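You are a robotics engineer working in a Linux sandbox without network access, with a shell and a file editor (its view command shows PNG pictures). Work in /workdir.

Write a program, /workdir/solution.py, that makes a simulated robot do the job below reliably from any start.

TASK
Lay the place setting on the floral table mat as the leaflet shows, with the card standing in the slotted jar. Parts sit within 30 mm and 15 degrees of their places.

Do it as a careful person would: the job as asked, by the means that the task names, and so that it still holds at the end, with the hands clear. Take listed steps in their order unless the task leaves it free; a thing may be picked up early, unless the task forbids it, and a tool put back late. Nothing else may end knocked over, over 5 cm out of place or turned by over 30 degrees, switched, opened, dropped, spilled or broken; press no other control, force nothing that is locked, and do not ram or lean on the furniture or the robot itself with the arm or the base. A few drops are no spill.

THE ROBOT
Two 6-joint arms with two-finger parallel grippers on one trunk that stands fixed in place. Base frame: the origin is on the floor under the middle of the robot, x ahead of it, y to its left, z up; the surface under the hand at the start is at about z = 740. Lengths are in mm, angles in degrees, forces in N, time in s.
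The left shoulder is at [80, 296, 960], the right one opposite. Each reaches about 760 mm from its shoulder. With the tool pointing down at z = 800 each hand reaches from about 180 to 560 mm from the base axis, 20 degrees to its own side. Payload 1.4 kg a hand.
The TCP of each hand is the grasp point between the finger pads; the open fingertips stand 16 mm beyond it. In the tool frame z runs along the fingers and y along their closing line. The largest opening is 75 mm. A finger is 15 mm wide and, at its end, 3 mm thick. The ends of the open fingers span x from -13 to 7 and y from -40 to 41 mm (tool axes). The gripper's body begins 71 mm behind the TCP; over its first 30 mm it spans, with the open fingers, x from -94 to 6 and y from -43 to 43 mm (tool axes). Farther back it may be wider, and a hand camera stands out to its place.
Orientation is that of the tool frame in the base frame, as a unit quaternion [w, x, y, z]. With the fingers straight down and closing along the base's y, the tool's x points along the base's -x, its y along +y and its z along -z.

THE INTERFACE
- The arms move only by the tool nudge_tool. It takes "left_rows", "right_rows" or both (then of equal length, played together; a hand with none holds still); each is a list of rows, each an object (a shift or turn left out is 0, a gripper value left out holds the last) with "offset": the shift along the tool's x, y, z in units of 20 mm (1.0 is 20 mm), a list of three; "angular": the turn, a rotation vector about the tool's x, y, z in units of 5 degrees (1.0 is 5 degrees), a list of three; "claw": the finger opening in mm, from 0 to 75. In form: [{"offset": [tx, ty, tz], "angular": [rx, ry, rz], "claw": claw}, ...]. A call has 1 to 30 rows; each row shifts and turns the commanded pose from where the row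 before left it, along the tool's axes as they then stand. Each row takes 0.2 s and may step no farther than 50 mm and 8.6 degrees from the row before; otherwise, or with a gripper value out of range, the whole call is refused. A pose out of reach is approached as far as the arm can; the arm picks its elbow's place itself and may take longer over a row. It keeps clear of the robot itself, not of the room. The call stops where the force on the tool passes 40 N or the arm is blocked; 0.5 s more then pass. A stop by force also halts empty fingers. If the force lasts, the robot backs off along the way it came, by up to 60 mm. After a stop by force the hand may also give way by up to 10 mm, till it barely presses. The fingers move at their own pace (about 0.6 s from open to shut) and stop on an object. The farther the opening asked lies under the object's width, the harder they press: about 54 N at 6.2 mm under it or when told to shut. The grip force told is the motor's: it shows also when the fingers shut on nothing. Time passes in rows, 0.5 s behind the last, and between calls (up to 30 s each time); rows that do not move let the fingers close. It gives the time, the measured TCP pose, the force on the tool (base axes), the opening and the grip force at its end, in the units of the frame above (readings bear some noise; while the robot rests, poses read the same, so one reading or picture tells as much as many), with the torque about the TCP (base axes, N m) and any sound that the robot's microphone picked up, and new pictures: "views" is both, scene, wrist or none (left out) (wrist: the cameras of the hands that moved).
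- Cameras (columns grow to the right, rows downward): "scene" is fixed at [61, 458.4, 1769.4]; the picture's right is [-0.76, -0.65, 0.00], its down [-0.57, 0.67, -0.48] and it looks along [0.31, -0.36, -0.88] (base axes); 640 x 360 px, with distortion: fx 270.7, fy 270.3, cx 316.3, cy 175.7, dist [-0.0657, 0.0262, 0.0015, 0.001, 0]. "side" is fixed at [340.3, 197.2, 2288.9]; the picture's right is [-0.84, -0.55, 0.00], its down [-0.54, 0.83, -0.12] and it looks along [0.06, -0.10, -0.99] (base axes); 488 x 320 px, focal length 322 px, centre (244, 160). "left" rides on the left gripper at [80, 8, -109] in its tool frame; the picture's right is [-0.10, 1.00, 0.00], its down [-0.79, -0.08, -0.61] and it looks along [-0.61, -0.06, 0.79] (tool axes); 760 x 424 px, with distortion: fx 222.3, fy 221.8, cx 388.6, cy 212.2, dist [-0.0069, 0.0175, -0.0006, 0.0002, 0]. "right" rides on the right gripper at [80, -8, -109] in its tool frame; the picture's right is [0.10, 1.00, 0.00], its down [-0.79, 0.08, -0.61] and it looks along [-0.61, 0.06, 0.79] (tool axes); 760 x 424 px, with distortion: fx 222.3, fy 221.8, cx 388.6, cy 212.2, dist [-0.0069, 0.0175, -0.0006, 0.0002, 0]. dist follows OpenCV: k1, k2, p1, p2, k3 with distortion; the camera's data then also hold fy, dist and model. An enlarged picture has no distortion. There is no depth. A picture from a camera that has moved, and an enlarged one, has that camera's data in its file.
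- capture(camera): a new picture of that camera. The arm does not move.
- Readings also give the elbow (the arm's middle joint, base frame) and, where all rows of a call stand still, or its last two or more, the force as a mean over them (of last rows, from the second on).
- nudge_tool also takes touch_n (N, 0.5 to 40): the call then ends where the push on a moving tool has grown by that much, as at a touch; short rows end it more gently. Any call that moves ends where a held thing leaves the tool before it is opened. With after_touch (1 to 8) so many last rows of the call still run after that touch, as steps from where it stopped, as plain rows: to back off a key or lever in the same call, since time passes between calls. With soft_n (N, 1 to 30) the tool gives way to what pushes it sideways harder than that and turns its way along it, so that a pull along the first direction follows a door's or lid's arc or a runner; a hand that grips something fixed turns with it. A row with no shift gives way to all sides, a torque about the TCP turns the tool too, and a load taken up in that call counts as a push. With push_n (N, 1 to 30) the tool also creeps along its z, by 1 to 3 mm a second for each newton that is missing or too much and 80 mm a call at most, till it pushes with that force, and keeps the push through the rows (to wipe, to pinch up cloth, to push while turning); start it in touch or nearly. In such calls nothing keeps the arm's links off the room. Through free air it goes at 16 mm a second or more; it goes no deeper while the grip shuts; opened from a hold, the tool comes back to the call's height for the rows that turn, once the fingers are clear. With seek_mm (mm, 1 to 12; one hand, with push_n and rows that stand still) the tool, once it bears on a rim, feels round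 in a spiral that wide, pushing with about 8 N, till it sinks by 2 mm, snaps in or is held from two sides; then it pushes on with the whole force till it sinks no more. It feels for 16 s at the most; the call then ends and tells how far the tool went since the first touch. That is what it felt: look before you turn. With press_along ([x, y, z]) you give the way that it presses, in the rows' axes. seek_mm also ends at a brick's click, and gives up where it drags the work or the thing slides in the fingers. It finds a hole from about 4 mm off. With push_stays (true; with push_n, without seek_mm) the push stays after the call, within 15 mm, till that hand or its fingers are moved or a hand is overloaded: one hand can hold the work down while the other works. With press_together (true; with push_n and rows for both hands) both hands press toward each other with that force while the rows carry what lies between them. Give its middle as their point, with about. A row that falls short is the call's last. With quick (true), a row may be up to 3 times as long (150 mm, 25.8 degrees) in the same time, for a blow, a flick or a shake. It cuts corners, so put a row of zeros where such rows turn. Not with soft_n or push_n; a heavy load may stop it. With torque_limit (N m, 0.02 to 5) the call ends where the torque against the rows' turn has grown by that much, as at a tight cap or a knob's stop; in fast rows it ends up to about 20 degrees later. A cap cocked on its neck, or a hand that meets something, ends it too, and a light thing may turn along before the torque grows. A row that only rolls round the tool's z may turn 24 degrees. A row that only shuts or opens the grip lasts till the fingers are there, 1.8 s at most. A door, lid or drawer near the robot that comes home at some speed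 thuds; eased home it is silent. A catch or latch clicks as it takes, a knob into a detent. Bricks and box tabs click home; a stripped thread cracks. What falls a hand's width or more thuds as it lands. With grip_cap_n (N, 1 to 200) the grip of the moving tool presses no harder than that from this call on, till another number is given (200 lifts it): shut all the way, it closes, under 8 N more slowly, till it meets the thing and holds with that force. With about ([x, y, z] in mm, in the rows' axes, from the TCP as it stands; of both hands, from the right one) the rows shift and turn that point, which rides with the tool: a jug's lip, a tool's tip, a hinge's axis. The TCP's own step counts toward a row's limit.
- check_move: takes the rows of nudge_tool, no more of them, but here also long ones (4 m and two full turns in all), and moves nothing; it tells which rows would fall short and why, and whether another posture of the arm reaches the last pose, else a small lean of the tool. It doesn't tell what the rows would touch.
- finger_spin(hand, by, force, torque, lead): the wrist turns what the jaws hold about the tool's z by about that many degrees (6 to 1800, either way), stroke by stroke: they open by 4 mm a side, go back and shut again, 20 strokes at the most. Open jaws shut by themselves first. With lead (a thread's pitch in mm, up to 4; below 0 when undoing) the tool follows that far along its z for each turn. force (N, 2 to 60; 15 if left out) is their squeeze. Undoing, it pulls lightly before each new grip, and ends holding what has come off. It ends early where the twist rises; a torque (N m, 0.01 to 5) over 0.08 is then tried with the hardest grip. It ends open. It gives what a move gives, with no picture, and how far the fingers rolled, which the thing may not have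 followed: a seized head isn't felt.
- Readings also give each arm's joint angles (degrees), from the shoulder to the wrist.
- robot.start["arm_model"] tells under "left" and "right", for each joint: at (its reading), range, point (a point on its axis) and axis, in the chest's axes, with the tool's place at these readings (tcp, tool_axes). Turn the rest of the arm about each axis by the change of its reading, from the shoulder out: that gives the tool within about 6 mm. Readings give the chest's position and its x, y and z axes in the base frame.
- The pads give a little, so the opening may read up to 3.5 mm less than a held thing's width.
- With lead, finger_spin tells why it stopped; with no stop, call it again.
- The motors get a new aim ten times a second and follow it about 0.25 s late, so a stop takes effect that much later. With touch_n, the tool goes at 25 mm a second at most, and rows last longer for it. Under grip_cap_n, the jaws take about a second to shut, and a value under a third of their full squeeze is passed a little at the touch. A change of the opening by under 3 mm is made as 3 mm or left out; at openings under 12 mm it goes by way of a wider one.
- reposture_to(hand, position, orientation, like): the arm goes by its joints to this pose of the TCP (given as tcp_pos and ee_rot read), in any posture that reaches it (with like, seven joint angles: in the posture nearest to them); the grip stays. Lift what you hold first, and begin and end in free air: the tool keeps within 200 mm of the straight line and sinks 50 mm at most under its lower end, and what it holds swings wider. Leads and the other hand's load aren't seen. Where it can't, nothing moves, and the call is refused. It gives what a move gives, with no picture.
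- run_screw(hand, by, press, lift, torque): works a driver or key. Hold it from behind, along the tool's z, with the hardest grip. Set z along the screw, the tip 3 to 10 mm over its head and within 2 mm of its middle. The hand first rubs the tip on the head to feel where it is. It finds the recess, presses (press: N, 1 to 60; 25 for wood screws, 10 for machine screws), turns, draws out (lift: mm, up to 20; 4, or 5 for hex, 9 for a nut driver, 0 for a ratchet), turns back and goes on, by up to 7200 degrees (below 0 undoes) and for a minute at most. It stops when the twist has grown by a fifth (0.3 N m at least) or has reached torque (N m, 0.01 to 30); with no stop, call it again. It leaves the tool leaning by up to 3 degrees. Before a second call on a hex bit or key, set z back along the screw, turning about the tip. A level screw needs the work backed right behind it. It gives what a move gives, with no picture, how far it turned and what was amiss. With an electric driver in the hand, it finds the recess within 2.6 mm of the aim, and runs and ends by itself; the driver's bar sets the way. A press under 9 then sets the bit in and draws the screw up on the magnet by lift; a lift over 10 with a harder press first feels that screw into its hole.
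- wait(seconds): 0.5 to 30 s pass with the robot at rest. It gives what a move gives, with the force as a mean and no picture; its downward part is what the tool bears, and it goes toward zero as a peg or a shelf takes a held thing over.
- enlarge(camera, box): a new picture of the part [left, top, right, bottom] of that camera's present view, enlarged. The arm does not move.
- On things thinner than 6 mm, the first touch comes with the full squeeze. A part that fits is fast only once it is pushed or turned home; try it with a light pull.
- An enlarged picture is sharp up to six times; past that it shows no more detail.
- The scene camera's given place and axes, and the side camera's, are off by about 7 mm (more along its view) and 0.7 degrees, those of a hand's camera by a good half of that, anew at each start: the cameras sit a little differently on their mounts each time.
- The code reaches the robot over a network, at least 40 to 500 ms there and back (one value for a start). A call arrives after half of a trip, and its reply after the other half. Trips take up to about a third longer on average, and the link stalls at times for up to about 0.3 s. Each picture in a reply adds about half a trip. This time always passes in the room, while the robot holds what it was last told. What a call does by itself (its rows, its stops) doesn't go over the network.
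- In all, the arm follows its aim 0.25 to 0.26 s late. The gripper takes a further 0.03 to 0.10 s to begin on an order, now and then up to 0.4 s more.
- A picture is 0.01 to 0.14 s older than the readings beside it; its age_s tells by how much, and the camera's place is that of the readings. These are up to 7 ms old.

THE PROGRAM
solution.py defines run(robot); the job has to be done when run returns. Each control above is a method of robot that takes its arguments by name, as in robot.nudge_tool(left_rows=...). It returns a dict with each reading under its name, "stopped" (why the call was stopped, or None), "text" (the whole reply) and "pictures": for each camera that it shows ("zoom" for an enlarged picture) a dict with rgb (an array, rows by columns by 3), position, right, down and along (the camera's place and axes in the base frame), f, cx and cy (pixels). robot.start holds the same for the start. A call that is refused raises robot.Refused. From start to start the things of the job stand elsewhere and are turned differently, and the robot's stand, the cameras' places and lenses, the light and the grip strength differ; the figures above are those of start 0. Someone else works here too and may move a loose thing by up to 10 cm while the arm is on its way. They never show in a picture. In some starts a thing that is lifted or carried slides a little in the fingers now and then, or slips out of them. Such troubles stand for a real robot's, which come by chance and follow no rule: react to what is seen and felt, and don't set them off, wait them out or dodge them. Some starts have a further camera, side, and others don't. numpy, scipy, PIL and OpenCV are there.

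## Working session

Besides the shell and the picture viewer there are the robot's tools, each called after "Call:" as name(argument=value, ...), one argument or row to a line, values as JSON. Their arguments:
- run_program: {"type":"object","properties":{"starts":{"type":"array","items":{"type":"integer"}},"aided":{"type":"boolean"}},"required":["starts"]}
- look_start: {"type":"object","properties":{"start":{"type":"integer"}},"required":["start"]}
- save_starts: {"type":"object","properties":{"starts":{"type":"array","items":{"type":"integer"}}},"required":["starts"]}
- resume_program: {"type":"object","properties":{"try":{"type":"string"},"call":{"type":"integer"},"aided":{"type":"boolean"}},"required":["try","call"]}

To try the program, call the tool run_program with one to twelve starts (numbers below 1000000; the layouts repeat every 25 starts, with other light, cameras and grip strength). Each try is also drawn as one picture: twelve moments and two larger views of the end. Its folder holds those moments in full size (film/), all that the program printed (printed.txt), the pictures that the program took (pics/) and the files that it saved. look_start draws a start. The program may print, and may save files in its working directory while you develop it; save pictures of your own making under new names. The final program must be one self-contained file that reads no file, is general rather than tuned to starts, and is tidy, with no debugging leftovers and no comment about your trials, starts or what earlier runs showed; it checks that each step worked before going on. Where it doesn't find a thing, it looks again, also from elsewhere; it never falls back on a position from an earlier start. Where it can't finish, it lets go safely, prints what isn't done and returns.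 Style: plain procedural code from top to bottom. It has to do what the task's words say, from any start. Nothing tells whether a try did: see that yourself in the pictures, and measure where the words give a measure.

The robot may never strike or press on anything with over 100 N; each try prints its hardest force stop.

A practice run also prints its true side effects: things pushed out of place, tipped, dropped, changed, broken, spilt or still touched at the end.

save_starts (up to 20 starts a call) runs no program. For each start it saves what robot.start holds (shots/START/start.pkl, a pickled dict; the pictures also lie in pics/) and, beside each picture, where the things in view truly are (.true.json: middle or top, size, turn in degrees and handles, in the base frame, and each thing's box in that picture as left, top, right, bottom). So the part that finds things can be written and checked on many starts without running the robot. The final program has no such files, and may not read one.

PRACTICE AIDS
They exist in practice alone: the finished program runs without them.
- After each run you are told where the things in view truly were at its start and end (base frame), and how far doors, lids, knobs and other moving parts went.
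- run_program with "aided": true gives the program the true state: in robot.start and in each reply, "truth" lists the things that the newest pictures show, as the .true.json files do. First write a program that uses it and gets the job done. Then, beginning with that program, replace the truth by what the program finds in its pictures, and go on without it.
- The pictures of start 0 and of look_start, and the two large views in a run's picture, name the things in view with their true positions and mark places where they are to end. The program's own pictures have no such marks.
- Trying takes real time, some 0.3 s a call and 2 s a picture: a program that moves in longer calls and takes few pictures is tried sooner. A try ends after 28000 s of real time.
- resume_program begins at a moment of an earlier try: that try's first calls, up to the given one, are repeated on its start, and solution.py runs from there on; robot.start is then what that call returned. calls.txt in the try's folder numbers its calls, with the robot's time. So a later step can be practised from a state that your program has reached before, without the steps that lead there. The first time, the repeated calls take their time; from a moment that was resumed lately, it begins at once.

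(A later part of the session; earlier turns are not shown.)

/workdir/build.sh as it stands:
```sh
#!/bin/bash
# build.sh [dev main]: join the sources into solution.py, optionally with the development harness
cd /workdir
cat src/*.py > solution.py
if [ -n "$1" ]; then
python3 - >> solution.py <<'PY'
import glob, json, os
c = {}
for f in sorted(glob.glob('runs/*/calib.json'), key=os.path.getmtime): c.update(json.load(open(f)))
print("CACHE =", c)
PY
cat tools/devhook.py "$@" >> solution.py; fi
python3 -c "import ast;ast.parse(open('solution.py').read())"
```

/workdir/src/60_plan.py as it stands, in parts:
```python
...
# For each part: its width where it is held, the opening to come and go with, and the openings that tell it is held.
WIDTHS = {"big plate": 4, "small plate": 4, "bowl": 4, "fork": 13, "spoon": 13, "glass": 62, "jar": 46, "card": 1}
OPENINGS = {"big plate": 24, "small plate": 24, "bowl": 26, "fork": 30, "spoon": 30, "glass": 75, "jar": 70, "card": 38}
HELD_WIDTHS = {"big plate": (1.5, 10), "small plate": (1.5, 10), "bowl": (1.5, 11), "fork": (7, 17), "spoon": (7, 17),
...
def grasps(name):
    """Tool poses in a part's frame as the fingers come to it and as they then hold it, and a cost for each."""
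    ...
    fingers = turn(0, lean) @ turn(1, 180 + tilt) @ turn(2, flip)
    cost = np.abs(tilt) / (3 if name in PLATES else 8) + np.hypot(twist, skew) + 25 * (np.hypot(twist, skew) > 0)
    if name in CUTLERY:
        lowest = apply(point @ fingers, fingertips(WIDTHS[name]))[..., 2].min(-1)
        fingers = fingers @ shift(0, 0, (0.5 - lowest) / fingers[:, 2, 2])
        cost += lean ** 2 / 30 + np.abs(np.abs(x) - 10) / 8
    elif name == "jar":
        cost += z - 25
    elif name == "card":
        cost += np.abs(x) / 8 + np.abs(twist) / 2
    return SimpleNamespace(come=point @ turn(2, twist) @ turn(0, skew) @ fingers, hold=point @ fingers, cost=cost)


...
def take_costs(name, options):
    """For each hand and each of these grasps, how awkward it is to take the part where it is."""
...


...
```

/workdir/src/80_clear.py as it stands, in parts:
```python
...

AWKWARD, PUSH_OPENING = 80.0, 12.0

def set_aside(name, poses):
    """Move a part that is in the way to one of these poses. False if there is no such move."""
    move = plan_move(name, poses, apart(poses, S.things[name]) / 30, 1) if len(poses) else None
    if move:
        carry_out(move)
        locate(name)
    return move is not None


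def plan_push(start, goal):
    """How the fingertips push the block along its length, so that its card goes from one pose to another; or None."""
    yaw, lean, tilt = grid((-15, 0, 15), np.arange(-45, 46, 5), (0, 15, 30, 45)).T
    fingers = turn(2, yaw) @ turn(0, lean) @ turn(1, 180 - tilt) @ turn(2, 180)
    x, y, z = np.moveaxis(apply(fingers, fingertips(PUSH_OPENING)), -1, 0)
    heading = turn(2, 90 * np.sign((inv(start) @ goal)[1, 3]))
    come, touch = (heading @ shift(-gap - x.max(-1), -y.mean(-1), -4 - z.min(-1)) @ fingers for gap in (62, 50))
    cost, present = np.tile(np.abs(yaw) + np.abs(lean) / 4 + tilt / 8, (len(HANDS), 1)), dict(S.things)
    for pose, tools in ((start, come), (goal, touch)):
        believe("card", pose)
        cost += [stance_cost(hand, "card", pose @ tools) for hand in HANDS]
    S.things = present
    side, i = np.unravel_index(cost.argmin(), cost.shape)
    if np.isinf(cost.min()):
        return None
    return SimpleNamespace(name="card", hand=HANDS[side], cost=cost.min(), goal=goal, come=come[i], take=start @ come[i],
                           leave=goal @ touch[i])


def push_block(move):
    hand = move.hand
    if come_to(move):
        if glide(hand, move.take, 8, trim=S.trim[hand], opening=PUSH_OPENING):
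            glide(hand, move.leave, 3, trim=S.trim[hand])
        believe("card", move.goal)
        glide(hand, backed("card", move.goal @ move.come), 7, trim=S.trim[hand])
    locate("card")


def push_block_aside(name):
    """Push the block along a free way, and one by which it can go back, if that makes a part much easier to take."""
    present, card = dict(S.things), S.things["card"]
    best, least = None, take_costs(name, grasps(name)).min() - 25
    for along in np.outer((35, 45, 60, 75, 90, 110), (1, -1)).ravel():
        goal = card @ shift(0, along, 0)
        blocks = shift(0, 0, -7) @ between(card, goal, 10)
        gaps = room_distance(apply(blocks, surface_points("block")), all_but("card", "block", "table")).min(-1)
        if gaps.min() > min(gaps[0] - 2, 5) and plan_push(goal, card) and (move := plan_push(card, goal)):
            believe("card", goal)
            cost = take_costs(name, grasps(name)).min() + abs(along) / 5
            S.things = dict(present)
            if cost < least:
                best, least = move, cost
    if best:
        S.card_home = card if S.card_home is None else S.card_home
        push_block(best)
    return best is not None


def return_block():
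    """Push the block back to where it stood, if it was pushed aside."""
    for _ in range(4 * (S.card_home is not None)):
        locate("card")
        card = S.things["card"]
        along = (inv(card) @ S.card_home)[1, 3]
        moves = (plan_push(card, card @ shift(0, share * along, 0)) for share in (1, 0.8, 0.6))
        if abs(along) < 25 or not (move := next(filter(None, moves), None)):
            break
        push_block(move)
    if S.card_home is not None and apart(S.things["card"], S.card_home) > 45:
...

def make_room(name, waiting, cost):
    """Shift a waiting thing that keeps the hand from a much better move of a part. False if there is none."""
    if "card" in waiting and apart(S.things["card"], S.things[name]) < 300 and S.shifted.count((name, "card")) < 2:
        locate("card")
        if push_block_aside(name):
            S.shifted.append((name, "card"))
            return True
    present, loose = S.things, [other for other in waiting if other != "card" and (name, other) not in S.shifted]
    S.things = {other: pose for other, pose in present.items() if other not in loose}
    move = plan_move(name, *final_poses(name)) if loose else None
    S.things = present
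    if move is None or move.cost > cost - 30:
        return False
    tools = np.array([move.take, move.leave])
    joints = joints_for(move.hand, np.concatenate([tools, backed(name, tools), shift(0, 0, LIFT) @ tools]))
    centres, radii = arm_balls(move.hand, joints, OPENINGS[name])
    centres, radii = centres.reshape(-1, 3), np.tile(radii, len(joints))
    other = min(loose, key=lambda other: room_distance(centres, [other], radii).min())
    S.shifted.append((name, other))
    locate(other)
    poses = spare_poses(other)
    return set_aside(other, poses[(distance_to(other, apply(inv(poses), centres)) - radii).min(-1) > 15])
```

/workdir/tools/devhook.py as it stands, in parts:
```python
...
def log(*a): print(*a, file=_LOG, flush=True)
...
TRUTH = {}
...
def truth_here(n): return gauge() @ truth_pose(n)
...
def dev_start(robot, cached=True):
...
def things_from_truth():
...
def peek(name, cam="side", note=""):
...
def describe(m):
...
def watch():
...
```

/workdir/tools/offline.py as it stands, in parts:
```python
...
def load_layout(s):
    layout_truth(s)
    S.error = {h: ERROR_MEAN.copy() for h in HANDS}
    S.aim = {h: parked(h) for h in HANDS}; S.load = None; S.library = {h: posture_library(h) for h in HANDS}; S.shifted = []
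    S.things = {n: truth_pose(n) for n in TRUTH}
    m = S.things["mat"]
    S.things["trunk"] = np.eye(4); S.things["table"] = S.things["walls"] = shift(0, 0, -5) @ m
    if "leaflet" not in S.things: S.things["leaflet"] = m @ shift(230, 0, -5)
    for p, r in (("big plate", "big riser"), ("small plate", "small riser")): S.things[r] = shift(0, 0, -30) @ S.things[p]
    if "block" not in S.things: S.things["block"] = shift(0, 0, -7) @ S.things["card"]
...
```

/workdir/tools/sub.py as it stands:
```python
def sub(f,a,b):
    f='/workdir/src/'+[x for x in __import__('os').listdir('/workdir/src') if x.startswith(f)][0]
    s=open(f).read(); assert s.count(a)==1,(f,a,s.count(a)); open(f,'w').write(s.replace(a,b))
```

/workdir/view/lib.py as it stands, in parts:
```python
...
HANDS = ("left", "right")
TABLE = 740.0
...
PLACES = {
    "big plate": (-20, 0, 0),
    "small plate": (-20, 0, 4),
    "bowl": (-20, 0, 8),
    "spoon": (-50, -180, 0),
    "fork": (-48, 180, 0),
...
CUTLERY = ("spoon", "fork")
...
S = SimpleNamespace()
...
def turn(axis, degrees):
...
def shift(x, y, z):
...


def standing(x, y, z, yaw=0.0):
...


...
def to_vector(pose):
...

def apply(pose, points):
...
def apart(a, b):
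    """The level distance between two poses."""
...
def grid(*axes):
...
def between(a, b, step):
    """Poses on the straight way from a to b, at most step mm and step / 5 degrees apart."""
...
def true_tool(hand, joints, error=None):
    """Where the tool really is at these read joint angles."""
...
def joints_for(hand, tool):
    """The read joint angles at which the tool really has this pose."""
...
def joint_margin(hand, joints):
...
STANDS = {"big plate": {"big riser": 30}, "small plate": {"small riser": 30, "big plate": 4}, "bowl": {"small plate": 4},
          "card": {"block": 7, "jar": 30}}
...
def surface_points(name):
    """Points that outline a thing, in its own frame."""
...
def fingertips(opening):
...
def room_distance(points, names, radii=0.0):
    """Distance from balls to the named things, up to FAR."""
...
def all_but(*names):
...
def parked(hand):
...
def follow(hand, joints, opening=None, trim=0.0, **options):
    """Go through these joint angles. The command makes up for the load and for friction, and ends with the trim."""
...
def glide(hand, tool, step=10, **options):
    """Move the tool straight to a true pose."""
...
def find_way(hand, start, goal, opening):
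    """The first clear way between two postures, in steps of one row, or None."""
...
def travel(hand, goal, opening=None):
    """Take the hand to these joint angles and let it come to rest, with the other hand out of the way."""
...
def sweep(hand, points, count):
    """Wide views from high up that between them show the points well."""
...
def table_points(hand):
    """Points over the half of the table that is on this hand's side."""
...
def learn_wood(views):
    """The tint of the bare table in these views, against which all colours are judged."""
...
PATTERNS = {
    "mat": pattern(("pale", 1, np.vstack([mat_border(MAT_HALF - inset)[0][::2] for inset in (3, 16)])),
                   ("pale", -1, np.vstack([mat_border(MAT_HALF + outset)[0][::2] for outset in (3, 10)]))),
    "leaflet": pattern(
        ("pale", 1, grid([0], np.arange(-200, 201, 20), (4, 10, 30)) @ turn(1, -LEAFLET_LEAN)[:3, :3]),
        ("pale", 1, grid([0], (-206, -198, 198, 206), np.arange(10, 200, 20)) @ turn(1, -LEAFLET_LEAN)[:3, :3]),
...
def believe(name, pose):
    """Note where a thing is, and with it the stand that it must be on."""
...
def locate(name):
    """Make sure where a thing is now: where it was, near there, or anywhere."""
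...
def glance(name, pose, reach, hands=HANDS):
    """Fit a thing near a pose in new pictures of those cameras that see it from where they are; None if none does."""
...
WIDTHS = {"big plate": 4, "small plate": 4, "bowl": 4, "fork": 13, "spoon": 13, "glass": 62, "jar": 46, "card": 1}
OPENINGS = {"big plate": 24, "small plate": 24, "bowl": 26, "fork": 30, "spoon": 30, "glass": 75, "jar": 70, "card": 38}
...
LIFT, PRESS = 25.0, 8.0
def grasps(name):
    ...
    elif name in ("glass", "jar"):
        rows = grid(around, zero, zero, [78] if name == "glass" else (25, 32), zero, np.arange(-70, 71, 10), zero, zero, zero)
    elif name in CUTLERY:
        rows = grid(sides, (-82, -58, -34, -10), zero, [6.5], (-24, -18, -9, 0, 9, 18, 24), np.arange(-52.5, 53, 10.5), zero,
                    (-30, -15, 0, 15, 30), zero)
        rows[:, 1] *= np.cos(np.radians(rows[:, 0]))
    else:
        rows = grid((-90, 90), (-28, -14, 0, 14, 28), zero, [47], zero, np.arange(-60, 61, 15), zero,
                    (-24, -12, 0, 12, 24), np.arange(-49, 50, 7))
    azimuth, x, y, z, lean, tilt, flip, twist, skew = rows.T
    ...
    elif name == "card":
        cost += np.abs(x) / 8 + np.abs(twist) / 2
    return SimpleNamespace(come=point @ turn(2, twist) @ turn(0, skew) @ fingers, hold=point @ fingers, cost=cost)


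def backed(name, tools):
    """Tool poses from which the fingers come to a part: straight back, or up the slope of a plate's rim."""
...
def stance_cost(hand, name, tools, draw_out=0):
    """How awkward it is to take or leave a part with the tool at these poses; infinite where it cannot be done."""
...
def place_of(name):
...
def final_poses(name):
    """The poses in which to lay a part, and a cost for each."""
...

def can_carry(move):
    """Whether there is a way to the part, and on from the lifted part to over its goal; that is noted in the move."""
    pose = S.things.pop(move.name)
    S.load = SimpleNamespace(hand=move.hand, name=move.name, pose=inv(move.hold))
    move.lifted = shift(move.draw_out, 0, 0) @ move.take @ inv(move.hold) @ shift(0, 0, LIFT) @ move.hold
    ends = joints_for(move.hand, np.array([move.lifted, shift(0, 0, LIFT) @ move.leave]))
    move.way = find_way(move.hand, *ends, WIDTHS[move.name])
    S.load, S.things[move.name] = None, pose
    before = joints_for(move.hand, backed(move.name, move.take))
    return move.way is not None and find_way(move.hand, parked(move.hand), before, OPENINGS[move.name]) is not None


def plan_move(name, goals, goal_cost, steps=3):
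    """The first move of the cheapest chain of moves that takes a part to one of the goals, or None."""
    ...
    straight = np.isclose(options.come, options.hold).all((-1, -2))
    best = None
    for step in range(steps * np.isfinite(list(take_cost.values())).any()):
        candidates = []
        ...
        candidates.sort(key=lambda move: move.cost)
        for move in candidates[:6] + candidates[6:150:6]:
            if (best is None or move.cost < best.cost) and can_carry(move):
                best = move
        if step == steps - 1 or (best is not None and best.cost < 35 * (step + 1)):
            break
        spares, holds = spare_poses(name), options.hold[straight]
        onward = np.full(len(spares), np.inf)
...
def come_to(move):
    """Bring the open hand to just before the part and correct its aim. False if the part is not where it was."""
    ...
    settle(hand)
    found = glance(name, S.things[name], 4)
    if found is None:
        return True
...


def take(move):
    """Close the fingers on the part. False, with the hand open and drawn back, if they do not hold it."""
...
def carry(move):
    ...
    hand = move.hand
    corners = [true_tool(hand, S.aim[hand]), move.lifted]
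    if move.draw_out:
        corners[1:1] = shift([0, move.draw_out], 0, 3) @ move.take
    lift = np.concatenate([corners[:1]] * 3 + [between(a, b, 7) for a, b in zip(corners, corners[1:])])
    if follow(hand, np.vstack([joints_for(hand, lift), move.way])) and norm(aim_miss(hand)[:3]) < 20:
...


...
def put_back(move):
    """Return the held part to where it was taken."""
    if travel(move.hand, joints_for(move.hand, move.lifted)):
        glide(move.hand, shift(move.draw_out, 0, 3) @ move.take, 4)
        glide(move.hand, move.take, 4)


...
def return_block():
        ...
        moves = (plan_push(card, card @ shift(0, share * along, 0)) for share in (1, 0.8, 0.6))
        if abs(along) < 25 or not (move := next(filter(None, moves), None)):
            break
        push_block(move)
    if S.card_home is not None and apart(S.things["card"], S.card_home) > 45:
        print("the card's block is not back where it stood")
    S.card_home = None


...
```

```bash
cd /workdir; cat > /tmp/e.py <<'EOF'
exec(open('/workdir/tools/sub.py').read())
sub('60','''        cost += np.abs(x) / 8 + np.abs(twist) / 2
''','''        cost += np.abs(x) / 8
''')
sub('60','''def can_carry(move):
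    """Whether there is a way to the part, and on from the lifted part to over its goal; that is noted in the move."""
    pose = S.things.pop(move.name)
    S.load = SimpleNamespace(hand=move.hand, name=move.name, pose=inv(move.hold))
    move.lifted = shift(move.draw_out, 0, 0) @ move.take @ inv(move.hold) @ shift(0, 0, LIFT) @ move.hold
    ends = joints_for(move.hand, np.array([move.lifted, shift(0, 0, LIFT) @ move.leave]))
    move.way = find_way(move.hand, *ends, WIDTHS[move.name])
    S.load, S.things[move.name] = None, pose
    before = joints_for(move.hand, backed(move.name, move.take))
    return move.way is not None and find_way(move.hand, parked(move.hand), before, OPENINGS[move.name]) is not None
''','''def card_exit(move):
    """The tool pose at which the card leaves its block, and its cost. A card that leans far would wedge in the slot,
    so the block is drawn nearer and turned a little, as far as that lets the card come upright."""
    x, y, yaw, lean = grid(np.arange(-33, 23, 11), (-15, 0, 15), np.arange(-21, 22, 7), np.arange(0, 51, 4)).T
    blocks = S.things["block"] @ standing(x, y, 0, yaw)
    tools = blocks @ shift(-20, 0, 0) @ turn(1, -lean) @ shift(20, 0, 22) @ move.hold
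    cost = 4 * np.maximum(lean - 20, 0) + lean / 3 + np.hypot(x, y) / 6 + np.abs(yaw) / 4
    cost += stance_cost(move.hand, "card", tools) / 4
    cost[room_distance(apply(blocks, surface_points("block")), all_but("card", "block", "table")).min(-1) < 2] += 100
    return tools[cost.argmin()], cost.min()


def plan_lift(move):
    """Note the tool poses by which the part is taken off its place."""
    if move.name == "card":
        tool, cost = card_exit(move)
        move.lift, move.cost = np.array([tool, shift(0, 0, LIFT) @ tool]), move.cost + cost
    else:
        out = shift([0, move.draw_out], 0, 3) @ move.take if move.draw_out else []
        move.lift = np.array([*out, shift(move.draw_out, 0, 0) @ move.take @ inv(move.hold) @ shift(0, 0, LIFT) @ move.hold])


def can_carry(move):
    """Whether there is a way to the part, and on from the lifted part to over its goal; that is noted in the move."""
    pose = S.things.pop(move.name)
    S.load = SimpleNamespace(hand=move.hand, name=move.name, pose=inv(move.hold))
    ends = joints_for(move.hand, np.array([move.lift[-1], shift(0, 0, LIFT) @ move.leave]))
    move.way = find_way(move.hand, *ends, WIDTHS[move.name])
    S.load, S.things[move.name] = None, pose
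    before = joints_for(move.hand, backed(move.name, move.take))
    return move.way is not None and find_way(move.hand, parked(move.hand), before, OPENINGS[move.name]) is not None
''')
sub('60','''        for move in candidates[:6] + candidates[6:150:6]:
            if (best is None or move.cost < best.cost) and can_carry(move):
                best = move
        if step == steps - 1 or (best is not None and best.cost < 35 * (step + 1)):''','''        for move in candidates[:6] + candidates[6:150:6]:
            if move.cost < least:
                plan_lift(move)
            if move.cost < least and can_carry(move):
                best, least = move, move.cost
        if step == steps - 1 or least < 35 * (step + 1):''')
sub('60','''    best = None
    for step in''','''    best, least = None, np.inf
    for step in''')
sub('70','''    corners = [true_tool(hand, S.aim[hand]), move.lifted]
    if move.draw_out:
        corners[1:1] = shift([0, move.draw_out], 0, 3) @ move.take
''','''    corners = [true_tool(hand, S.aim[hand]), *move.lift]
''')
sub('70','''    if travel(move.hand, joints_for(move.hand, move.lifted)):
        glide(move.hand, shift(move.draw_out, 0, 3) @ move.take, 4)
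        glide(move.hand, move.take, 4)
''','''    if travel(move.hand, joints_for(move.hand, move.lift[-1])):
        for tool in (*move.lift[-2::-1], move.take):
            glide(move.hand, tool, 4)
''')
EOF
python3 /tmp/e.py; cat > /tmp/d5.py <<'EOF'
exec(open('/workdir/tools/offline.py').read())
for s in map(int,sys.argv[1:]):
  for e3 in (0,-3,-6.5):
    load_layout(s); S.error['left'][3]=e3
    if 'leaflet' not in TRUTH: S.things['leaflet']=shift(0,-40,0)@S.things['leaflet']
    for n in PLACES:
        if n!='card': S.things[n]=place_of(n)
    t=time.time(); m=plan_move('card',*final_poses('card'),1)
    if m:
        E=inv(S.things['block'])@m.lift[0]@inv(m.hold); lean=np.degrees(np.arccos(E[2,2])); B=E@shift(-20,0,-22)@turn(1,lean)@shift(20,0,0)
        print(s,e3,describe(m),'exit',to_vector(B)[[0,1,5]].round(),lean.round(),round(time.time()-t))
    else: print(s,e3,None)
EOF
(python3 /tmp/d5.py 1 6 17 19 0 8 > /tmp/p0.txt 2>&1 & python3 /tmp/d5.py 22 23 24 20 3 > /tmp/p1.txt 2>&1; wait); cat /tmp/p0.txt /tmp/p1.txt
```

```text
1 0 card        l c  80 last q[-9 72 41 39 30 90]->[-19  57  57  55  29  68] mis30 at[  0. -28.  47.] exit [-22. -15.   7.] 20.0 31
1 -3 card        l c  85 last q[-7 70 49 30 31 91]->[-17  61  51  62  29  71] mis37 at[  0. -14.  47.] exit [-33. -15.  14.] 20.0 18
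1 -6.5 card        l c 122 last q[-3 75 52 11 56 82]->[-10  62  59  49  59  71] mis48 at[  0. -28.  47.] exit [-33. -15.  21.] 24.0 5
6 0 card        l c  54 last q[  8  69  45  46   1 -87]->[ -5  42  85  54   0 -95] mis21 at[ 0.  0. 47.] exit [ 0. -0.  0.] 16.0 13
6 -3 card        l c  61 last q[  8  65  55  35   2 -87]->[ -5  45  80  59   0 -95] mis28 at[ 0.  0. 47.] exit [ 0. -0.  0.] 20.0 11
6 -6.5 card        l c  73 last q[ 6 67 52 35 25 80]->[-4 48 75 62 30 85] mis30 at[ 0.  0. 47.] exit [-11.   0.   7.] 20.0 20
17 0 card        l c  78 last q[-5 71 45 31 20 97]->[-17  44  80  52  15  73] mis35 at[ 0.  0. 47.] exit [-33. -15.   0.] 20.0 23
17 -3 card        l c  91 last q[  0  73  46  23   9 -80]->[ -11   46   77   60    0 -101] mis42 at[ 0.  0. 47.] exit [-33. -15.  21.] 20.0 25
17 -6.5 card        l c 119 last q[-2 71 57 10 29 89]->[-11  48  74  59  30  78] mis50 at[ 0.  0. 47.] exit [-33. -15.  21.] 24.0 19
19 0 card        l c  53 last q[-6 68 47 45 -1 87]->[-22  49  71  60   0  68] mis21 at[ 0.  0. 47.] exit [-0.  0. -0.] 16.0 16
19 -3 card        l c  62 last q[  4  65  55  35   3 -84]->[ -11   46   77   60    0 -101] mis28 at[ 0.  0. 47.] exit [-0. -0. -0.] 20.0 20
19 -6.5 card        l c  74 last q[ 2 67 51 37 27 83]->[-11  48  74  59  30  78] mis30 at[ 0.  0. 47.] exit [-11.  -0.  14.] 20.0 26
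0 0 card        l c  17 last q[  4  71  41  69  15 -88]->[ -12   45   84   48   15 -103] mis0 at[ 0.  0. 47.] exit [ 0. -0. -0.] 4.0 9
0 -3 card        l c  38 last q[-6 63 51 60 14 82]->[-22  51  68  59  14  67] mis7 at[ 0.  0. 47.] exit [-0. -0.  0.] 8.0 14
0 -6.5 card        l c  47 last q[   3   64   54   58   14 -101]->[ -12   51   73   60   15 -102] mis14 at[ 0.  0. 47.] exit [-0. -0. -0.] 12.0 20
8 0 card        l c  58 last q[  3  66  51  44   6 -74]->[ -11   44   82   55    0 -101] mis24 at[ 0.  0. 47.] exit [ 0.  0. -0.] 20.0 14
8 -3 card        l c  63 last q[  0  65  52  41  -5 -66]->[ -17   50   69   69  -14 -107] mis21 at[ 0.  0. 47.] exit [-0.  0. -0.] 16.0 15
8 -6.5 card        l c  76 last q[ -2  62  59  41  20 101]->[-18  52  66  65  15  72] mis30 at[  0. -14.  47.] exit [-0.  0.  7.] 20.0 12
22 0 card        l c  82 last q[  2  65  52  37  20 100]->[-21  61  48  66  15  69] mis37 at[ 0.  0. 47.] exit [ 0. -0. 21.] 20.0 12
22 -3 card        l c  97 last q[  4  71  42  49  35 103]->[-18  62  48  63  29  69] mis37 at[  0. -28.  47.] exit [-22. -15.  21.] 20.0 8
22 -6.5 None
23 0 card        l c  90 last q[-5 71 51 10 32 70]->[-17  55  66  43  43  67] mis42 at[ 0.  0. 47.] exit [-22.  -0.  21.] 20.0 21
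23 -3 card        l c  99 last q[-5 77 40 18 32 70]->[-16  59  59  50  43  67] mis42 at[ 0.  0. 47.] exit [-33.  -0.  21.] 20.0 13
23 -6.5 card        l c 129 last q[-2 81 46 -2 46 74]->[-12  62  60  45  58  67] mis54 at[ 0.  0. 47.] exit [-33. -15.  21.] 24.0 4
24 0 card        l c  54 last q[ 2 75 44 22 52 60]->[-7 54 73 41 60 76] mis14 at[ 0.  0. 47.] exit [ 0. -0.  7.] 4.0 9
24 -3 card        l c  60 last q[ 2 74 48 17 50 62]->[-7 58 67 47 60 77] mis21 at[ 0.  0. 47.] exit [ 0.  0. 14.] 4.0 11
24 -6.5 card        l c  73 last q[ 1 76 46 15 48 64]->[-7 62 58 55 60 77] mis28 at[ 0.  0. 47.] exit [ 0. -0. -0.] 20.0 9
20 0 card        l c  53 last q[ -1  74  34  61 -13 106]->[-21  52  71  63 -14  68] mis7 at[ 0.  0. 47.] exit [-0. -0. -0.] 8.0 13
20 -3 card        l c  59 last q[ 3 65 51 46  3 97]->[-16  48  73  62   0  74] mis24 at[ 0.  0. 47.] exit [-0.  0.  7.] 16.0 12
20 -6.5 card        l c  73 last q[ 3 63 58 37  4 97]->[-15  52  66  69   0  75] mis30 at[ 0.  0. 47.] exit [-0.  0.  7.] 20.0 13
3 0 card        l c   7 last q[ 4 65 54 34 37 49]->[-11  54  68  48  44  74] mis0 at[ 0.  0. 47.] exit [ 0. -0. -0.] 0.0 5
3 -3 card        l c   9 last q[ 5 68 49 40 38 51]->[-9 57 62 55 45 77] mis0 at[-0. 14. 47.] exit [ 0. -0. -0.] 0.0 5
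3 -6.5 card        l c  28 last q[10 66 61 23 52 47]->[-3 64 55 62 60 83] mis0 at[-0. 28. 47.] exit [ 0. -0. -0.] 0.0 4
```

```bash
cd /workdir; cat > /tmp/e.py <<'EOF'
exec(open('/workdir/tools/sub.py').read())
sub('60','''(-24, -12, 0, 12, 24), np.arange(-49, 50, 7))''','''np.arange(-36, 37, 12), np.arange(-56, 57, 7))''')
sub('60','''    blocks = S.things["block"] @ standing(x, y, 0, yaw)
''','''    blocks = (S.things["card"] if S.card_home is None else S.card_home) @ standing(x, y, -7, yaw)
''')
sub('80','''    if S.card_home is not None and apart(S.things["card"], S.card_home) > 45:
        print("the card's block is not back where it stood")
    S.card_home = None
''','')
sub('80','''        if abs(along) < 25 or not (move := next(filter(None, moves), None)):''','''        if card[2, 3] > TABLE + 20 or abs(along) < 25 or not (move := next(filter(None, moves), None)):''')
EOF
python3 /tmp/e.py; sed -i 's/S.shifted = \[\]/S.shifted = []; S.card_home = None/' tools/offline.py; cat > tools/main_card2.py <<'EOF'
@guarded
def run(robot):
    dev_start(robot); things_from_truth(); watch()
    S.wood["left"] = S.wood["right"] = learn_wood(sweep("left", table_points("left"), 2)); peek("leaflet")
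    if "leaflet" in TRUTH: S.things["leaflet"] = truth_here("leaflet")
    else: S.things["leaflet"] = shift(0, -60, 0) @ S.things["leaflet"]
    real = dict(S.things)
    for n in (*CUTLERY, "jar"): S.things[n] = place_of(n)
    move = plan_move("card", *final_poses("card"), 1)
    S.things = real; peek("block"); b0 = dict(TRUTH.get("block") or TRUTH["card"])
    come_to(move); take(move); peek("card"); peek("block")
    hand = move.hand
    corners = [true_tool(hand, S.aim[hand]), *move.lift]
    follow(hand, joints_for(hand, np.concatenate([between(a, b, 7) for a, b in zip(corners, corners[1:])]))); peek("card"); peek("block")
    glide(hand, shift(0, 0, 50) @ corners[-1], 10); peek("card"); peek("block"); b1 = TRUTH["block"]
    E=inv(S.things['block'])@move.lift[0]@inv(move.hold); lean=np.degrees(np.arccos(E[2,2])); B=E@shift(-20,0,-22)@turn(1,lean)@shift(20,0,0)
    log("RESULT", describe(move)[-25:], "plan", to_vector(B)[[0,1,5]].round(),lean.round(), np.subtract(b1["centre"], b0["centre"])[:2], b1["yaw"] - b0["yaw"], b1["tilt"])
EOF
./build.sh tools/main_card2.py
```

```text
(no output)
```

Call:
run_program(
  starts=[51,67,72,73,44],
  aided=true,
)

```text
start 51: the program ran to its end; ended at 57 s after 25 calls; force stops 0; side effects: lay card is still touched; picture: runs/027_start51/film.png
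truly, at the start (base frame, mm): blue-rimmed plate middle [329.0, 330.0, 780.0], turned -61.0 degrees; small lattice plate middle [289.0, -454.0, 780.0], turned -111.0 degrees; blue floral bowl middle [541.0, -349.0, 774.0], turned -22.0 degrees; bamboo fork middle [784.0, 195.0, 746.0], turned -57.0 degrees; bamboo spoon middle [568.0, 407.0, 764.0], turned -8.0 degrees; green glass middle [708.0, -473.0, 790.0], turned -43.0 degrees; slotted jar middle [581.0, 233.0, 761.0], turned -110.0 degrees; green-edged card middle [687.0, 182.0, 774.0], turned -111.0 degrees; floral table mat middle [416.0, -50.0, 742.0], turned -90.0 degrees; plate riser middle [289.0, -454.0, 755.0], turned -111.0 degrees; cutlery rest middle [600.0, 418.0, 749.0], turned -88.0 degrees
truly, at the end (base frame, mm): blue-rimmed plate middle [329.0, 330.0, 780.0], turned -61.0 degrees; small lattice plate middle [289.0, -454.0, 780.0], turned -111.0 degrees; blue floral bowl middle [541.0, -349.0, 774.0], turned -22.0 degrees; bamboo fork middle [814.0, 190.0, 746.0], turned -34.0 degrees; bamboo spoon middle [568.0, 407.0, 764.0], turned -8.0 degrees; green glass middle [708.0, -473.0, 790.0], turned -43.0 degrees; slotted jar middle [581.0, 233.0, 761.0], turned -110.0 degrees; green-edged card middle [646.0, 201.0, 864.0], turned -111.0 degrees; card block middle [668.0, 254.0, 750.0], turned -95.0 degrees; cutlery rest middle [600.0, 418.0, 749.0], turned -88.0 degrees; floral table mat middle [416.0, -50.0, 742.0], turned -90.0 degrees; place setting leaflet middle [758.0, -143.0, 873.0], turned -89.0 degrees

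start 67: the program ran to its end; ended at 56 s after 26 calls; force stops 0; side effects: lay card is still touched; picture: runs/027_start67/film.png
truly, at the start (base frame, mm): blue-rimmed plate middle [277.0, 394.0, 780.0], turned -77.0 degrees; small lattice plate middle [254.0, -368.0, 780.0], turned -97.0 degrees; blue floral bowl middle [494.0, -313.0, 774.0], turned 89.0 degrees; bamboo fork middle [512.0, 453.0, 764.0], turned 179.0 degrees; bamboo spoon middle [566.0, 453.0, 764.0], turned 179.0 degrees; green glass middle [493.0, -451.0, 790.0], turned -36.0 degrees; slotted jar middle [540.0, 316.0, 761.0], turned -176.0 degrees; green-edged card middle [710.0, 232.0, 774.0], turned -103.0 degrees; plate riser middle [277.0, 394.0, 755.0], turned -77.0 degrees; plate riser middle [254.0, -368.0, 755.0], turned -97.0 degrees; cutlery rest middle [539.0, 450.0, 749.0], turned -91.0 degrees; floral table mat middle [366.0, 0.0, 742.0], turned -90.0 degrees
truly, at the end (base frame, mm): blue-rimmed plate middle [277.0, 394.0, 780.0], turned -77.0 degrees; small lattice plate middle [254.0, -368.0, 780.0], turned -97.0 degrees; blue floral bowl middle [494.0, -313.0, 774.0], turned 89.0 degrees; bamboo fork middle [512.0, 453.0, 764.0], turned 179.0 degrees; bamboo spoon middle [566.0, 453.0, 764.0], turned 179.0 degrees; green glass middle [493.0, -451.0, 790.0], turned -36.0 degrees; slotted jar middle [540.0, 316.0, 761.0], turned -176.0 degrees; green-edged card middle [654.0, 221.0, 853.0], turned -80.0 degrees; card block middle [674.0, 202.0, 789.0], turned -95.0 degrees; cutlery rest middle [539.0, 450.0, 749.0], turned -91.0 degrees; place setting leaflet middle [721.0, -68.0, 873.0], turned -92.0 degrees; floral table mat middle [366.0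, 0.0, 742.0], turned -90.0 degrees

start 72: the program ran to its end; ended at 52 s after 27 calls; force stops 0; side effects: lay card is still touched; picture: runs/027_start72/film.png
truly, at the start (base frame, mm): blue-rimmed plate middle [301.0, 375.0, 780.0], turned -97.0 degrees; small lattice plate middle [291.0, -425.0, 780.0], turned -98.0 degrees; blue floral bowl middle [576.0, -366.0, 774.0], turned -178.0 degrees; bamboo fork middle [782.0, 326.0, 746.0], turned -61.0 degrees; bamboo spoon middle [569.0, 373.0, 764.0], turned 176.0 degrees; green glass middle [636.0, -517.0, 790.0], turned 128.0 degrees; slotted jar middle [578.0, 230.0, 761.0], turned -74.0 degrees; green-edged card middle [675.0, 308.0, 774.0], turned -122.0 degrees; plate riser middle [301.0, 375.0, 755.0], turned -97.0 degrees; floral table mat middle [416.0, -50.0, 742.0], turned -90.0 degrees; cutlery rest middle [542.0, 371.0, 749.0], turned -94.0 degrees; card block middle [675.0, 308.0, 750.0], turned -122.0 degrees; plate riser middle [291.0, -425.0, 755.0], turned -98.0 degrees
truly, at the end (base frame, mm): blue-rimmed plate middle [301.0, 375.0, 780.0], turned -97.0 degrees; small lattice plate middle [291.0, -425.0, 780.0], turned -98.0 degrees; blue floral bowl middle [576.0, -366.0, 774.0], turned -178.0 degrees; bamboo fork middle [800.0, 325.0, 746.0], turned -51.0 degrees; bamboo spoon middle [569.0, 373.0, 764.0], turned 176.0 degrees; green glass middle [636.0, -517.0, 790.0], turned 128.0 degrees; slotted jar middle [578.0, 230.0, 761.0], turned -74.0 degrees; green-edged card middle [612.0, 309.0, 799.0], turned -101.0 degrees; card block middle [668.0, 308.0, 750.0], turned -100.0 degrees; cutlery rest middle [542.0, 371.0, 749.0], turned -94.0 degrees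; plate riser middle [291.0, -425.0, 755.0], turned -98.0 degrees; plate riser middle [301.0, 375.0, 755.0], turned -97.0 degrees; place setting leaflet middle [751.0, -34.0, 873.0], turned -93.0 degrees; floral table mat middle [416.0, -50.0, 742.0], turned -90.0 degrees

start 73: the program ran to its end; ended at 61 s after 20 calls; force stops 0; side effects: lay card is still touched; picture: runs/027_start73/film.png
truly, at the start (base frame, mm): blue-rimmed plate middle [302.0, 308.0, 780.0], turned -91.0 degrees; small lattice plate middle [318.0, -443.0, 780.0], turned -80.0 degrees; blue floral bowl middle [593.0, -451.0, 774.0], turned -95.0 degrees; bamboo fork middle [706.0, 396.0, 750.0], turned 97.0 degrees; bamboo spoon middle [458.0, 85.0, 751.0], turned -116.0 degrees; green glass middle [729.0, -523.0, 790.0], turned 128.0 degrees; slotted jar middle [500.0, 271.0, 761.0], turned -100.0 degrees; green-edged card middle [725.0, 185.0, 774.0], turned -99.0 degrees; floral table mat middle [416.0, -100.0, 742.0], turned -90.0 degrees; plate riser middle [318.0, -443.0, 755.0], turned -80.0 degrees; place setting leaflet middle [722.0, -101.0, 873.0], turned -87.0 degrees
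truly, at the end (base frame, mm): blue-rimmed plate middle [302.0, 308.0, 780.0], turned -91.0 degrees; small lattice plate middle [318.0, -443.0, 780.0], turned -80.0 degrees; blue floral bowl middle [593.0, -451.0, 774.0], turned -95.0 degrees; bamboo fork middle [706.0, 396.0, 750.0], turned 97.0 degrees; bamboo spoon middle [458.0, 85.0, 751.0], turned -116.0 degrees; green glass middle [729.0, -523.0, 790.0], turned 128.0 degrees; slotted jar middle [500.0, 271.0, 761.0], turned -100.0 degrees; green-edged card middle [697.0, 182.0, 862.0], turned -78.0 degrees; card block middle [712.0, 126.0, 752.0], turned -96.0 degrees; cutlery rest middle [633.0, 358.0, 749.0], turned -82.0 degrees; place setting leaflet middle [722.0, -101.0, 873.0], turned -87.0 degrees; floral table mat middle [416.0, -100.0, 742.0], turned -90.0 degrees

start 44: the program ran to its end; ended at 201 s after 67 calls; force stops 0; side effects: lay card is still touched; picture: runs/027_start44/film.png
truly, at the start (base frame, mm): blue-rimmed plate middle [281.0, 351.0, 780.0], turned -88.0 degrees; small lattice plate middle [243.0, -392.0, 780.0], turned -84.0 degrees; blue floral bowl middle [516.0, -313.0, 774.0], turned 47.0 degrees; bamboo fork middle [517.0, 492.0, 746.0], turned -18.0 degrees; bamboo spoon middle [672.0, 408.0, 749.0], turned -93.0 degrees; green glass middle [460.0, -505.0, 790.0], turned 113.0 degrees; slotted jar middle [523.0, 286.0, 761.0], turned -69.0 degrees; green-edged card middle [657.0, 286.0, 774.0], turned -93.0 degrees; plate riser middle [281.0, 351.0, 755.0], turned -88.0 degrees; floral table mat middle [366.0, 0.0, 742.0], turned -90.0 degrees; cutlery rest middle [571.0, 461.0, 749.0], turned -109.0 degrees; card block middle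 [657.0, 286.0, 750.0], turned -93.0 degrees
truly, at the end (base frame, mm): blue-rimmed plate middle [281.0, 351.0, 780.0], turned -88.0 degrees; small lattice plate middle [243.0, -392.0, 780.0], turned -84.0 degrees; blue floral bowl middle [516.0, -313.0, 774.0], turned 47.0 degrees; bamboo fork middle [517.0, 492.0, 746.0], turned -18.0 degrees; bamboo spoon middle [672.0, 408.0, 749.0], turned -93.0 degrees; green glass middle [460.0, -505.0, 790.0], turned 113.0 degrees; slotted jar middle [523.0, 286.0, 761.0], turned -69.0 degrees; green-edged card middle [640.0, 288.0, 869.0], turned -93.0 degrees; card block middle [648.0, 288.0, 750.0], turned -93.0 degrees; cutlery rest middle [571.0, 461.0, 749.0], turned -109.0 degrees; place setting leaflet middle [725.0, 0.0, 873.0], turned -90.0 degrees; floral table mat middle [366.0, 0.0, 742.0], turned -90.0 degrees
```

```bash
cd /workdir; for s in 51 67 72 73 44; do grep  "^plan_move\|PEEK.*[cb]\(ard\|lock\)\|RESULT\|Error" runs/027_start$s/log.txt | cut -c1-140; done
```

```text
plan_move @10 card        l c  74 last q[-11  70  42  37  13  88]->[-21  59  51  63  13  69] mis30 at[ 0.  0. 47.] out0 (18s)
   PEEK  block ([687.0, 182.0, 750.0], 'yaw', -111.0, 'tilt', 0, [740.0, 760.0])
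   PEEK  card ([697.0, 179.0, 781.0], 'yaw', -99.0, 'tilt', 28, [756.0, 806.0])
   PEEK  block ([709.0, 177.0, 757.0], 'yaw', -99.0, 'tilt', 25, [740.0, 775.0])
   PEEK  card ([646.0, 200.0, 819.0], 'yaw', -111.0, 'tilt', 19, [792.0, 845.0])
   PEEK  block ([659.0, 201.0, 771.0], 'yaw', -106.0, 'tilt', 25, [740.0, 803.0])
   PEEK  card ([644.0, 201.0, 861.0], 'yaw', -111.0, 'tilt', 19, [834.0, 888.0])
   PEEK  block ([668.0, 254.0, 750.0], 'yaw', -95.0, 'tilt', 0, [740.0, 760.0])
RESULT 69] mis30 at[ 0.  0. 46.] plan [-22.   0.   0.] 20.0 [-19.  72.] 16.0 0
plan_move @9 card        l c 117 last q[ 0 73 50 13 36 80]->[-6 48 78 54 44 82] mis48 at[ 0.  0. 47.] out0 (20s)
   PEEK  block ([710.0, 232.0, 750.0], 'yaw', -103.0, 'tilt', 0, [740.0, 760.0])
   PEEK  card ([734.0, 234.0, 782.0], 'yaw', -76.0, 'tilt', 44, [760.0, 805.0])
   PEEK  block ([754.0, 239.0, 761.0], 'yaw', -79.0, 'tilt', 46, [740.0, 783.0])
   PEEK  card ([653.0, 222.0, 806.0], 'yaw', -80.0, 'tilt', 23, [777.0, 835.0])
   PEEK  block ([668.0, 224.0, 764.0], 'yaw', -84.0, 'tilt', 18, [740.0, 788.0])
   PEEK  card ([655.0, 221.0, 853.0], 'yaw', -80.0, 'tilt', 23, [824.0, 881.0])
   PEEK  block ([674.0, 202.0, 789.0], 'yaw', -95.0, 'tilt', 54, [740.0, 837.0])
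RESULT 82] mis48 at[ 0.  0. 46.] plan [-33. -15.  21.] 24.0 [-36. -30.] 8.0 54
plan_move @12 card        l c  78 last q[ 2 61 61 28 20 96]->[-21  57  55  57  15  64] mis37 at[ 0.  0. 47.] out0 (9s)
   PEEK  block ([675.0, 308.0, 750.0], 'yaw', -122.0, 'tilt', 0, [740.0, 760.0])
   PEEK  card ([684.0, 308.0, 779.0], 'yaw', -98.0, 'tilt', 27, [755.0, 804.0])
   PEEK  block ([695.0, 305.0, 757.0], 'yaw', -98.0, 'tilt', 25, [740.0, 775.0])
   PEEK  card ([660.0, 310.0, 824.0], 'yaw', -101.0, 'tilt', 19, [797.0, 850.0])
   PEEK  block ([668.0, 308.0, 750.0], 'yaw', -100.0, 'tilt', 0, [740.0, 760.0])
   PEEK  card ([635.0, 309.0, 838.0], 'yaw', -101.0, 'tilt', 14, [810.0, 865.0])
   PEEK  block ([668.0, 308.0, 750.0], 'yaw', -100.0, 'tilt', 0, [740.0, 760.0])
RESULT 64] mis37 at[ 0.  0. 47.] plan [ 0.  0. 21.] 20.0 [-7.  0.] 22.0 0
plan_move @7 card        l c  85 last q[-1 76 45 10 51 69]->[-13  52  78  26  59  67] mis37 at[ 0.  0. 47.] out0 (22s)
   PEEK  block ([725.0, 185.0, 750.0], 'yaw', -99.0, 'tilt', 0, [740.0, 760.0])
   PEEK  card ([737.0, 184.0, 780.0], 'yaw', -76.0, 'tilt', 29, [755.0, 805.0])
   PEEK  block ([749.0, 187.0, 758.0], 'yaw', -75.0, 'tilt', 26, [740.0, 775.0])
   PEEK  card ([695.0, 181.0, 809.0], 'yaw', -78.0, 'tilt', 19, [783.0, 836.0])
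   PEEK  block ([708.0, 180.0, 767.0], 'yaw', -81.0, 'tilt', 20, [740.0, 794.0])
   PEEK  card ([697.0, 182.0, 862.0], 'yaw', -78.0, 'tilt', 20, [836.0, 889.0])
   PEEK  block ([712.0, 126.0, 752.0], 'yaw', -96.0, 'tilt', 2, [740.0, 765.0])
RESULT 67] mis37 at[ 0.  0. 48.] plan [-11.   0.  21.] 20.0 [-13. -59.] 3.0 2
plan_move @52 card        l c  53 last q[-5 67 48 44  0 88]->[-22  48  72  59   2  68] mis21 at[ 0.  0. 47.] out0 (13s)
   PEEK  block ([657.0, 286.0, 750.0], 'yaw', -93.0, 'tilt', 0, [740.0, 760.0])
   PEEK  card ([665.0, 286.0, 780.0], 'yaw', -94.0, 'tilt', 21, [754.0, 806.0])
   PEEK  block ([674.0, 286.0, 756.0], 'yaw', -94.0, 'tilt', 18, [740.0, 771.0])
   PEEK  card ([641.0, 288.0, 822.0], 'yaw', -93.0, 'tilt', 16, [795.0, 848.0])
   PEEK  block ([648.0, 288.0, 750.0], 'yaw', -93.0, 'tilt', 0, [740.0, 760.0])
   PEEK  card ([640.0, 288.0, 869.0], 'yaw', -93.0, 'tilt', 16, [842.0, 896.0])
   PEEK  block ([648.0, 288.0, 750.0], 'yaw', -93.0, 'tilt', 0, [740.0, 760.0])
RESULT 68] mis21 at[ 0.  0. 45.] plan [-1. -0. -0.] 16.0 [-9.  2.] 0.0 0
```

```bash
cd /workdir; python3 - <<'EOF'
import re
exec(open('/workdir/tools/sub.py').read())
s=open('src/60_plan.py').read()
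a=s.index('def card_exit(move):'); b=s.index('def can_carry(move):')
s=s[:a]+'''def plan_push(name, start, goal):
    """How the fingertips push the block from one pose to another, or None. With its card in it, it is pushed at one
    end; the empty block is pushed at its near side with the fingers spread, which also turns it."""
    if name == "card":
        heading, half = turn(2, 90 * np.sign((inv(start) @ goal)[1, 3])), 50
        yaw, lean, tilt = grid((-15, 0, 15), np.arange(-45, 46, 5), (0, 15, 30, 45)).T
    else:
        heading, half = np.eye(4), 20
        yaw, lean, tilt = grid([0], [0], np.arange(0, 61, 5)).T
    fingers = turn(2, yaw) @ turn(0, lean) @ turn(1, 180 - tilt) @ turn(2, 180)
    x, y, z = np.moveaxis(apply(fingers, fingertips(PUSH_OPENINGS[name])), -1, 0)
    come, touch = (heading @ shift(-half - gap - x.max(-1), -y.mean(-1), 4 - z.min(-1)) @ fingers for gap in (12, 0))
    cost, present = np.tile(np.abs(yaw) + np.abs(lean) / 4 + tilt / 8, (len(HANDS), 1)), dict(S.things)
    for block, tools in ((start, come), (goal, touch)):
        believe(name, block @ shift(0, 0, STANDS[name]["block"] if name == "card" else 0))
        cost += [stance_cost(hand, name, block @ tools) for hand in HANDS]
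    S.things = present
    side, i = np.unravel_index(cost.argmin(), cost.shape)
    if np.isinf(cost.min()):
        return None
    return SimpleNamespace(name=name, hand=HANDS[side], cost=cost.min(), goal=goal, take=start @ come[i],
                           come=inv(S.things[name]) @ start @ come[i], leave=goal @ touch[i], clear=goal @ come[i])


def block_gaps(start, goal):
    """How far the block stays from other things at each step of its way between two poses."""
    blocks = np.concatenate([start[None], between(start, goal, 10)])
    return room_distance(apply(blocks, surface_points("block")), all_but("card", "block", "table")).min(-1)


def block_home():
    return S.things["block"] if S.block_home is None else S.block_home


def astray(blocks):
    """Whether the block would have to be brought back from these poses."""
    return (apart(blocks, block_home()) > 25) | ((inv(block_home()) @ blocks)[..., 0, 0] < np.cos(np.radians(18)))


def plan_drawing(move):
    """A card that leans in its slot wedges there and takes the block along. So where the hand reaches it only aslant,
    it first draws the block nearer and turns it until the card can stand upright. This notes how, and the cost."""
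    x, y, yaw, lean = grid(np.arange(-110, 21, 10), (-15, 0, 15), np.arange(-63, 64, 7), (0, 4, 12, 20, 30, 40)).T
    blocks = block_home() @ standing(x, y, 0, yaw)
    tools = blocks @ shift(-20, 0, 0) @ turn(1, -lean) @ shift(20, 0, STANDS["card"]["block"]) @ move.hold
    cost = lean + 60 * (lean > 4) + np.hypot(x, y) / 6 + np.abs(yaw) / 4
    cost += astray(blocks) * (10 + np.maximum(0.6 * np.abs(yaw) + x, 0))
    cost[joint_margin(move.hand, joints_for(move.hand, tools)) < 0] = np.inf
    present, least = dict(S.things), np.inf
    S.things["card"] = move.goal
    for batch in np.array_split(np.argsort(cost)[:min(600, np.isfinite(cost).sum())], 10):
        cost[batch] += stance_cost(move.hand, "block", tools[batch]) / 2
        for i in batch[np.argsort(cost[batch])]:
            if cost[i] < least:
                gaps = block_gaps(S.things["block"], blocks[i])
                if gaps.min() > min(gaps[0] - 1, 5) and (not astray(blocks[i]) or plan_push("block", blocks[i], block_home())):
                    least, move.block, move.lift = cost[i], blocks[i], shift(0, 0, [0, LIFT + 10]) @ tools[i]
        if np.isfinite(least):
            break
    S.things, move.cost = present, move.cost + least


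def plan_lift(move):
    """Note the tool poses by which the part is taken off its place."""
    out = shift([0, move.draw_out], 0, 3) @ move.take if move.draw_out else []
    move.lift = np.array([*out, shift(move.draw_out, 0, 0) @ move.take @ inv(move.hold) @ shift(0, 0, LIFT) @ move.hold])
    if move.name == "card" and S.things["card"][2, 3] < TABLE + 20:
        plan_drawing(move)


'''+s[b:]
open('src/60_plan.py','w').write(s)
sub('60','''"jar": 46, "card": 1}''','''"jar": 46, "card": 1,
          "block": 70}''')
sub('60','''"jar": 70, "card": 38}''','''"jar": 70, "card": 38,
            "block": 70}
PUSH_OPENINGS = {"card": 12, "block": 70}''')
sub('60','''    present, least = dict(S.things), np.inf
    S.things["card"] = move.goal
    for batch in np.array_split(np.argsort(cost)[:min(600, np.isfinite(cost).sum())], 10):
        cost[batch] += stance_cost(move.hand, "block", tools[batch]) / 2
        for i''','''    best = np.argsort(cost)[:min(400, np.isfinite(cost).sum())]
    present, least = dict(S.things), np.inf
    for batch in np.array_split(best, 8):
        cost[batch] += stance_cost(move.hand, "card", tools[batch]) / 2
        S.things["card"] = move.goal
        for i''')
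s=open('src/80_clear.py').read()
a=s.index('def plan_push(start, goal):'); b=s.index('def make_room(')
s=s[:a]+'''def push_block(move):
    hand, name = move.hand, move.name
    S.block_home = block_home()
    if come_to(move):
        if glide(hand, move.take, 8, trim=S.trim[hand], opening=PUSH_OPENINGS[name]):
            glide(hand, move.leave, 3, trim=S.trim[hand])
        believe(name, move.goal @ inv(S.things["block"]) @ S.things[name])
        glide(hand, backed(name, move.clear), 7, trim=S.trim[hand])
    if name == "card":
        locate(name)


def push_block_aside(name):
    """Push the block along a free way, and one by which it can go back, if that makes a part much easier to take."""
    present, block = dict(S.things), S.things["block"]
    best, least = None, take_costs(name, grasps(name)).min() - 25
    for along in np.outer((35, 45, 60, 75, 90, 110), (1, -1)).ravel():
        goal = block @ shift(0, along, 0)
        gaps = block_gaps(block, goal)
        if gaps.min() > min(gaps[0] - 2, 5) and plan_push("card", goal, block) and (move := plan_push("card", block, goal)):
            believe("card", goal @ inv(block) @ S.things["card"])
            cost = take_costs(name, grasps(name)).min() + abs(along) / 5
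            S.things = dict(present)
            if cost < least:
                best, least = move, cost
    if best:
        push_block(best)
    return best is not None


def return_block():
    """Push the block back to where it stood, with its card or without."""
    for _ in range(4):
        block = S.things["block"]
        if S.things["card"][2, 3] > TABLE + 20:
            moves = (plan_push("block", block, block_home() @ shift(beyond, 0, 0)) for beyond in (4, -8, -20) if astray(block))
        else:
            along = (inv(block) @ block_home())[1, 3]
            moves = (plan_push("card", block, block @ shift(0, share * along, 0)) for share in (1, 0.8, 0.6) if abs(along) > 25)
        move = next(filter(None, moves), None)
        if move is None:
            break
        push_block(move)


'''+s[b:]
s=s.replace('AWKWARD, PUSH_OPENING = 80.0, 12.0','AWKWARD = 80.0')
open('src/80_clear.py','w').write(s)
sub('85','S.card_home','S.block_home')
sub('70','''    found = glance(name, S.things[name], 4)
    if found is None:''','''    found = glance(name, S.things[name], 4) if name in PATTERNS else None
    if found is None:''')
sub('70','''    corners = [true_tool(hand, S.aim[hand]), *move.lift]
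''','''    corners = [true_tool(hand, S.aim[hand]), *move.lift]
    if hasattr(move, "block"):
        S.block_home, S.things["block"] = block_home(), move.block
''')
sub('90','''    if name == "card":
        return_block()
    most =''','''    most =''')
sub('90','''        locate(name)
        if apart(S.things[name], place_of(name)) < 120:''','''        locate(name)
        if name == "card":
            return_block()
        if apart(S.things[name], place_of(name)) < 120:''')
sub('60','''        if np.isfinite(least):
            break
    S.things, move.cost = present, move.cost + least
''','''        S.things = dict(present)
        if np.isfinite(least):
            break
    move.cost += least
''')
EOF
sed -i 's/S.card_home/S.block_home/' tools/offline.py; ./build.sh; cat > /tmp/d5.py <<'EOF'
exec(open('/workdir/tools/offline.py').read())
for s in map(int,sys.argv[1:]):
  for e3 in (0,-3,-6.5):
    load_layout(s); S.error['left'][3]=e3
    if 'leaflet' not in TRUTH: S.things['leaflet']=shift(0,-40,0)@S.things['leaflet']
    for n in PLACES:
        if n!='card': S.things[n]=place_of(n)
    t=time.time(); m=plan_move('card',*final_poses('card'),1)
    if m:
        E=m.lift[0]@inv(m.hold); lean=np.degrees(np.arccos(E[2,2])); B=inv(S.things['block'])@m.block
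        print(s,e3,describe(m)[12:],'exit',to_vector(B)[[0,1,5]].round(),lean.round(),round(time.time()-t),flush=True)
    else: print(s,e3,None)
EOF
(timeout 570 python3 /tmp/d5.py 1 6 17 19 0 8 > /tmp/p0.txt 2>&1 & timeout 570 python3 /tmp/d5.py 22 23 24 20 3 > /tmp/p1.txt 2>&1; wait); cat /tmp/p0.txt /tmp/p1.txt
```

```text
1 0 l c 154 last q[-9 72 41 39 30 90]->[-19  57  57  55  29  68] mis30 at[  0. -28.  47.] exit [-20.   0.  14.] 20.0 211
22 0 l c 157 last q[  6  69  47  39  12 -67]->[ -19   62   47   71    0 -109] mis30 at[ -0. -28.  47.] exit [-10. -15.   7.] 20.0 149
22 -3 l c 175 last q[  9  70  50  32  24 -75]->[ -14   62   52   65   15 -105] mis42 at[ -0. -28.  47.] exit [-10. -15.  14.] 30.0 235
```

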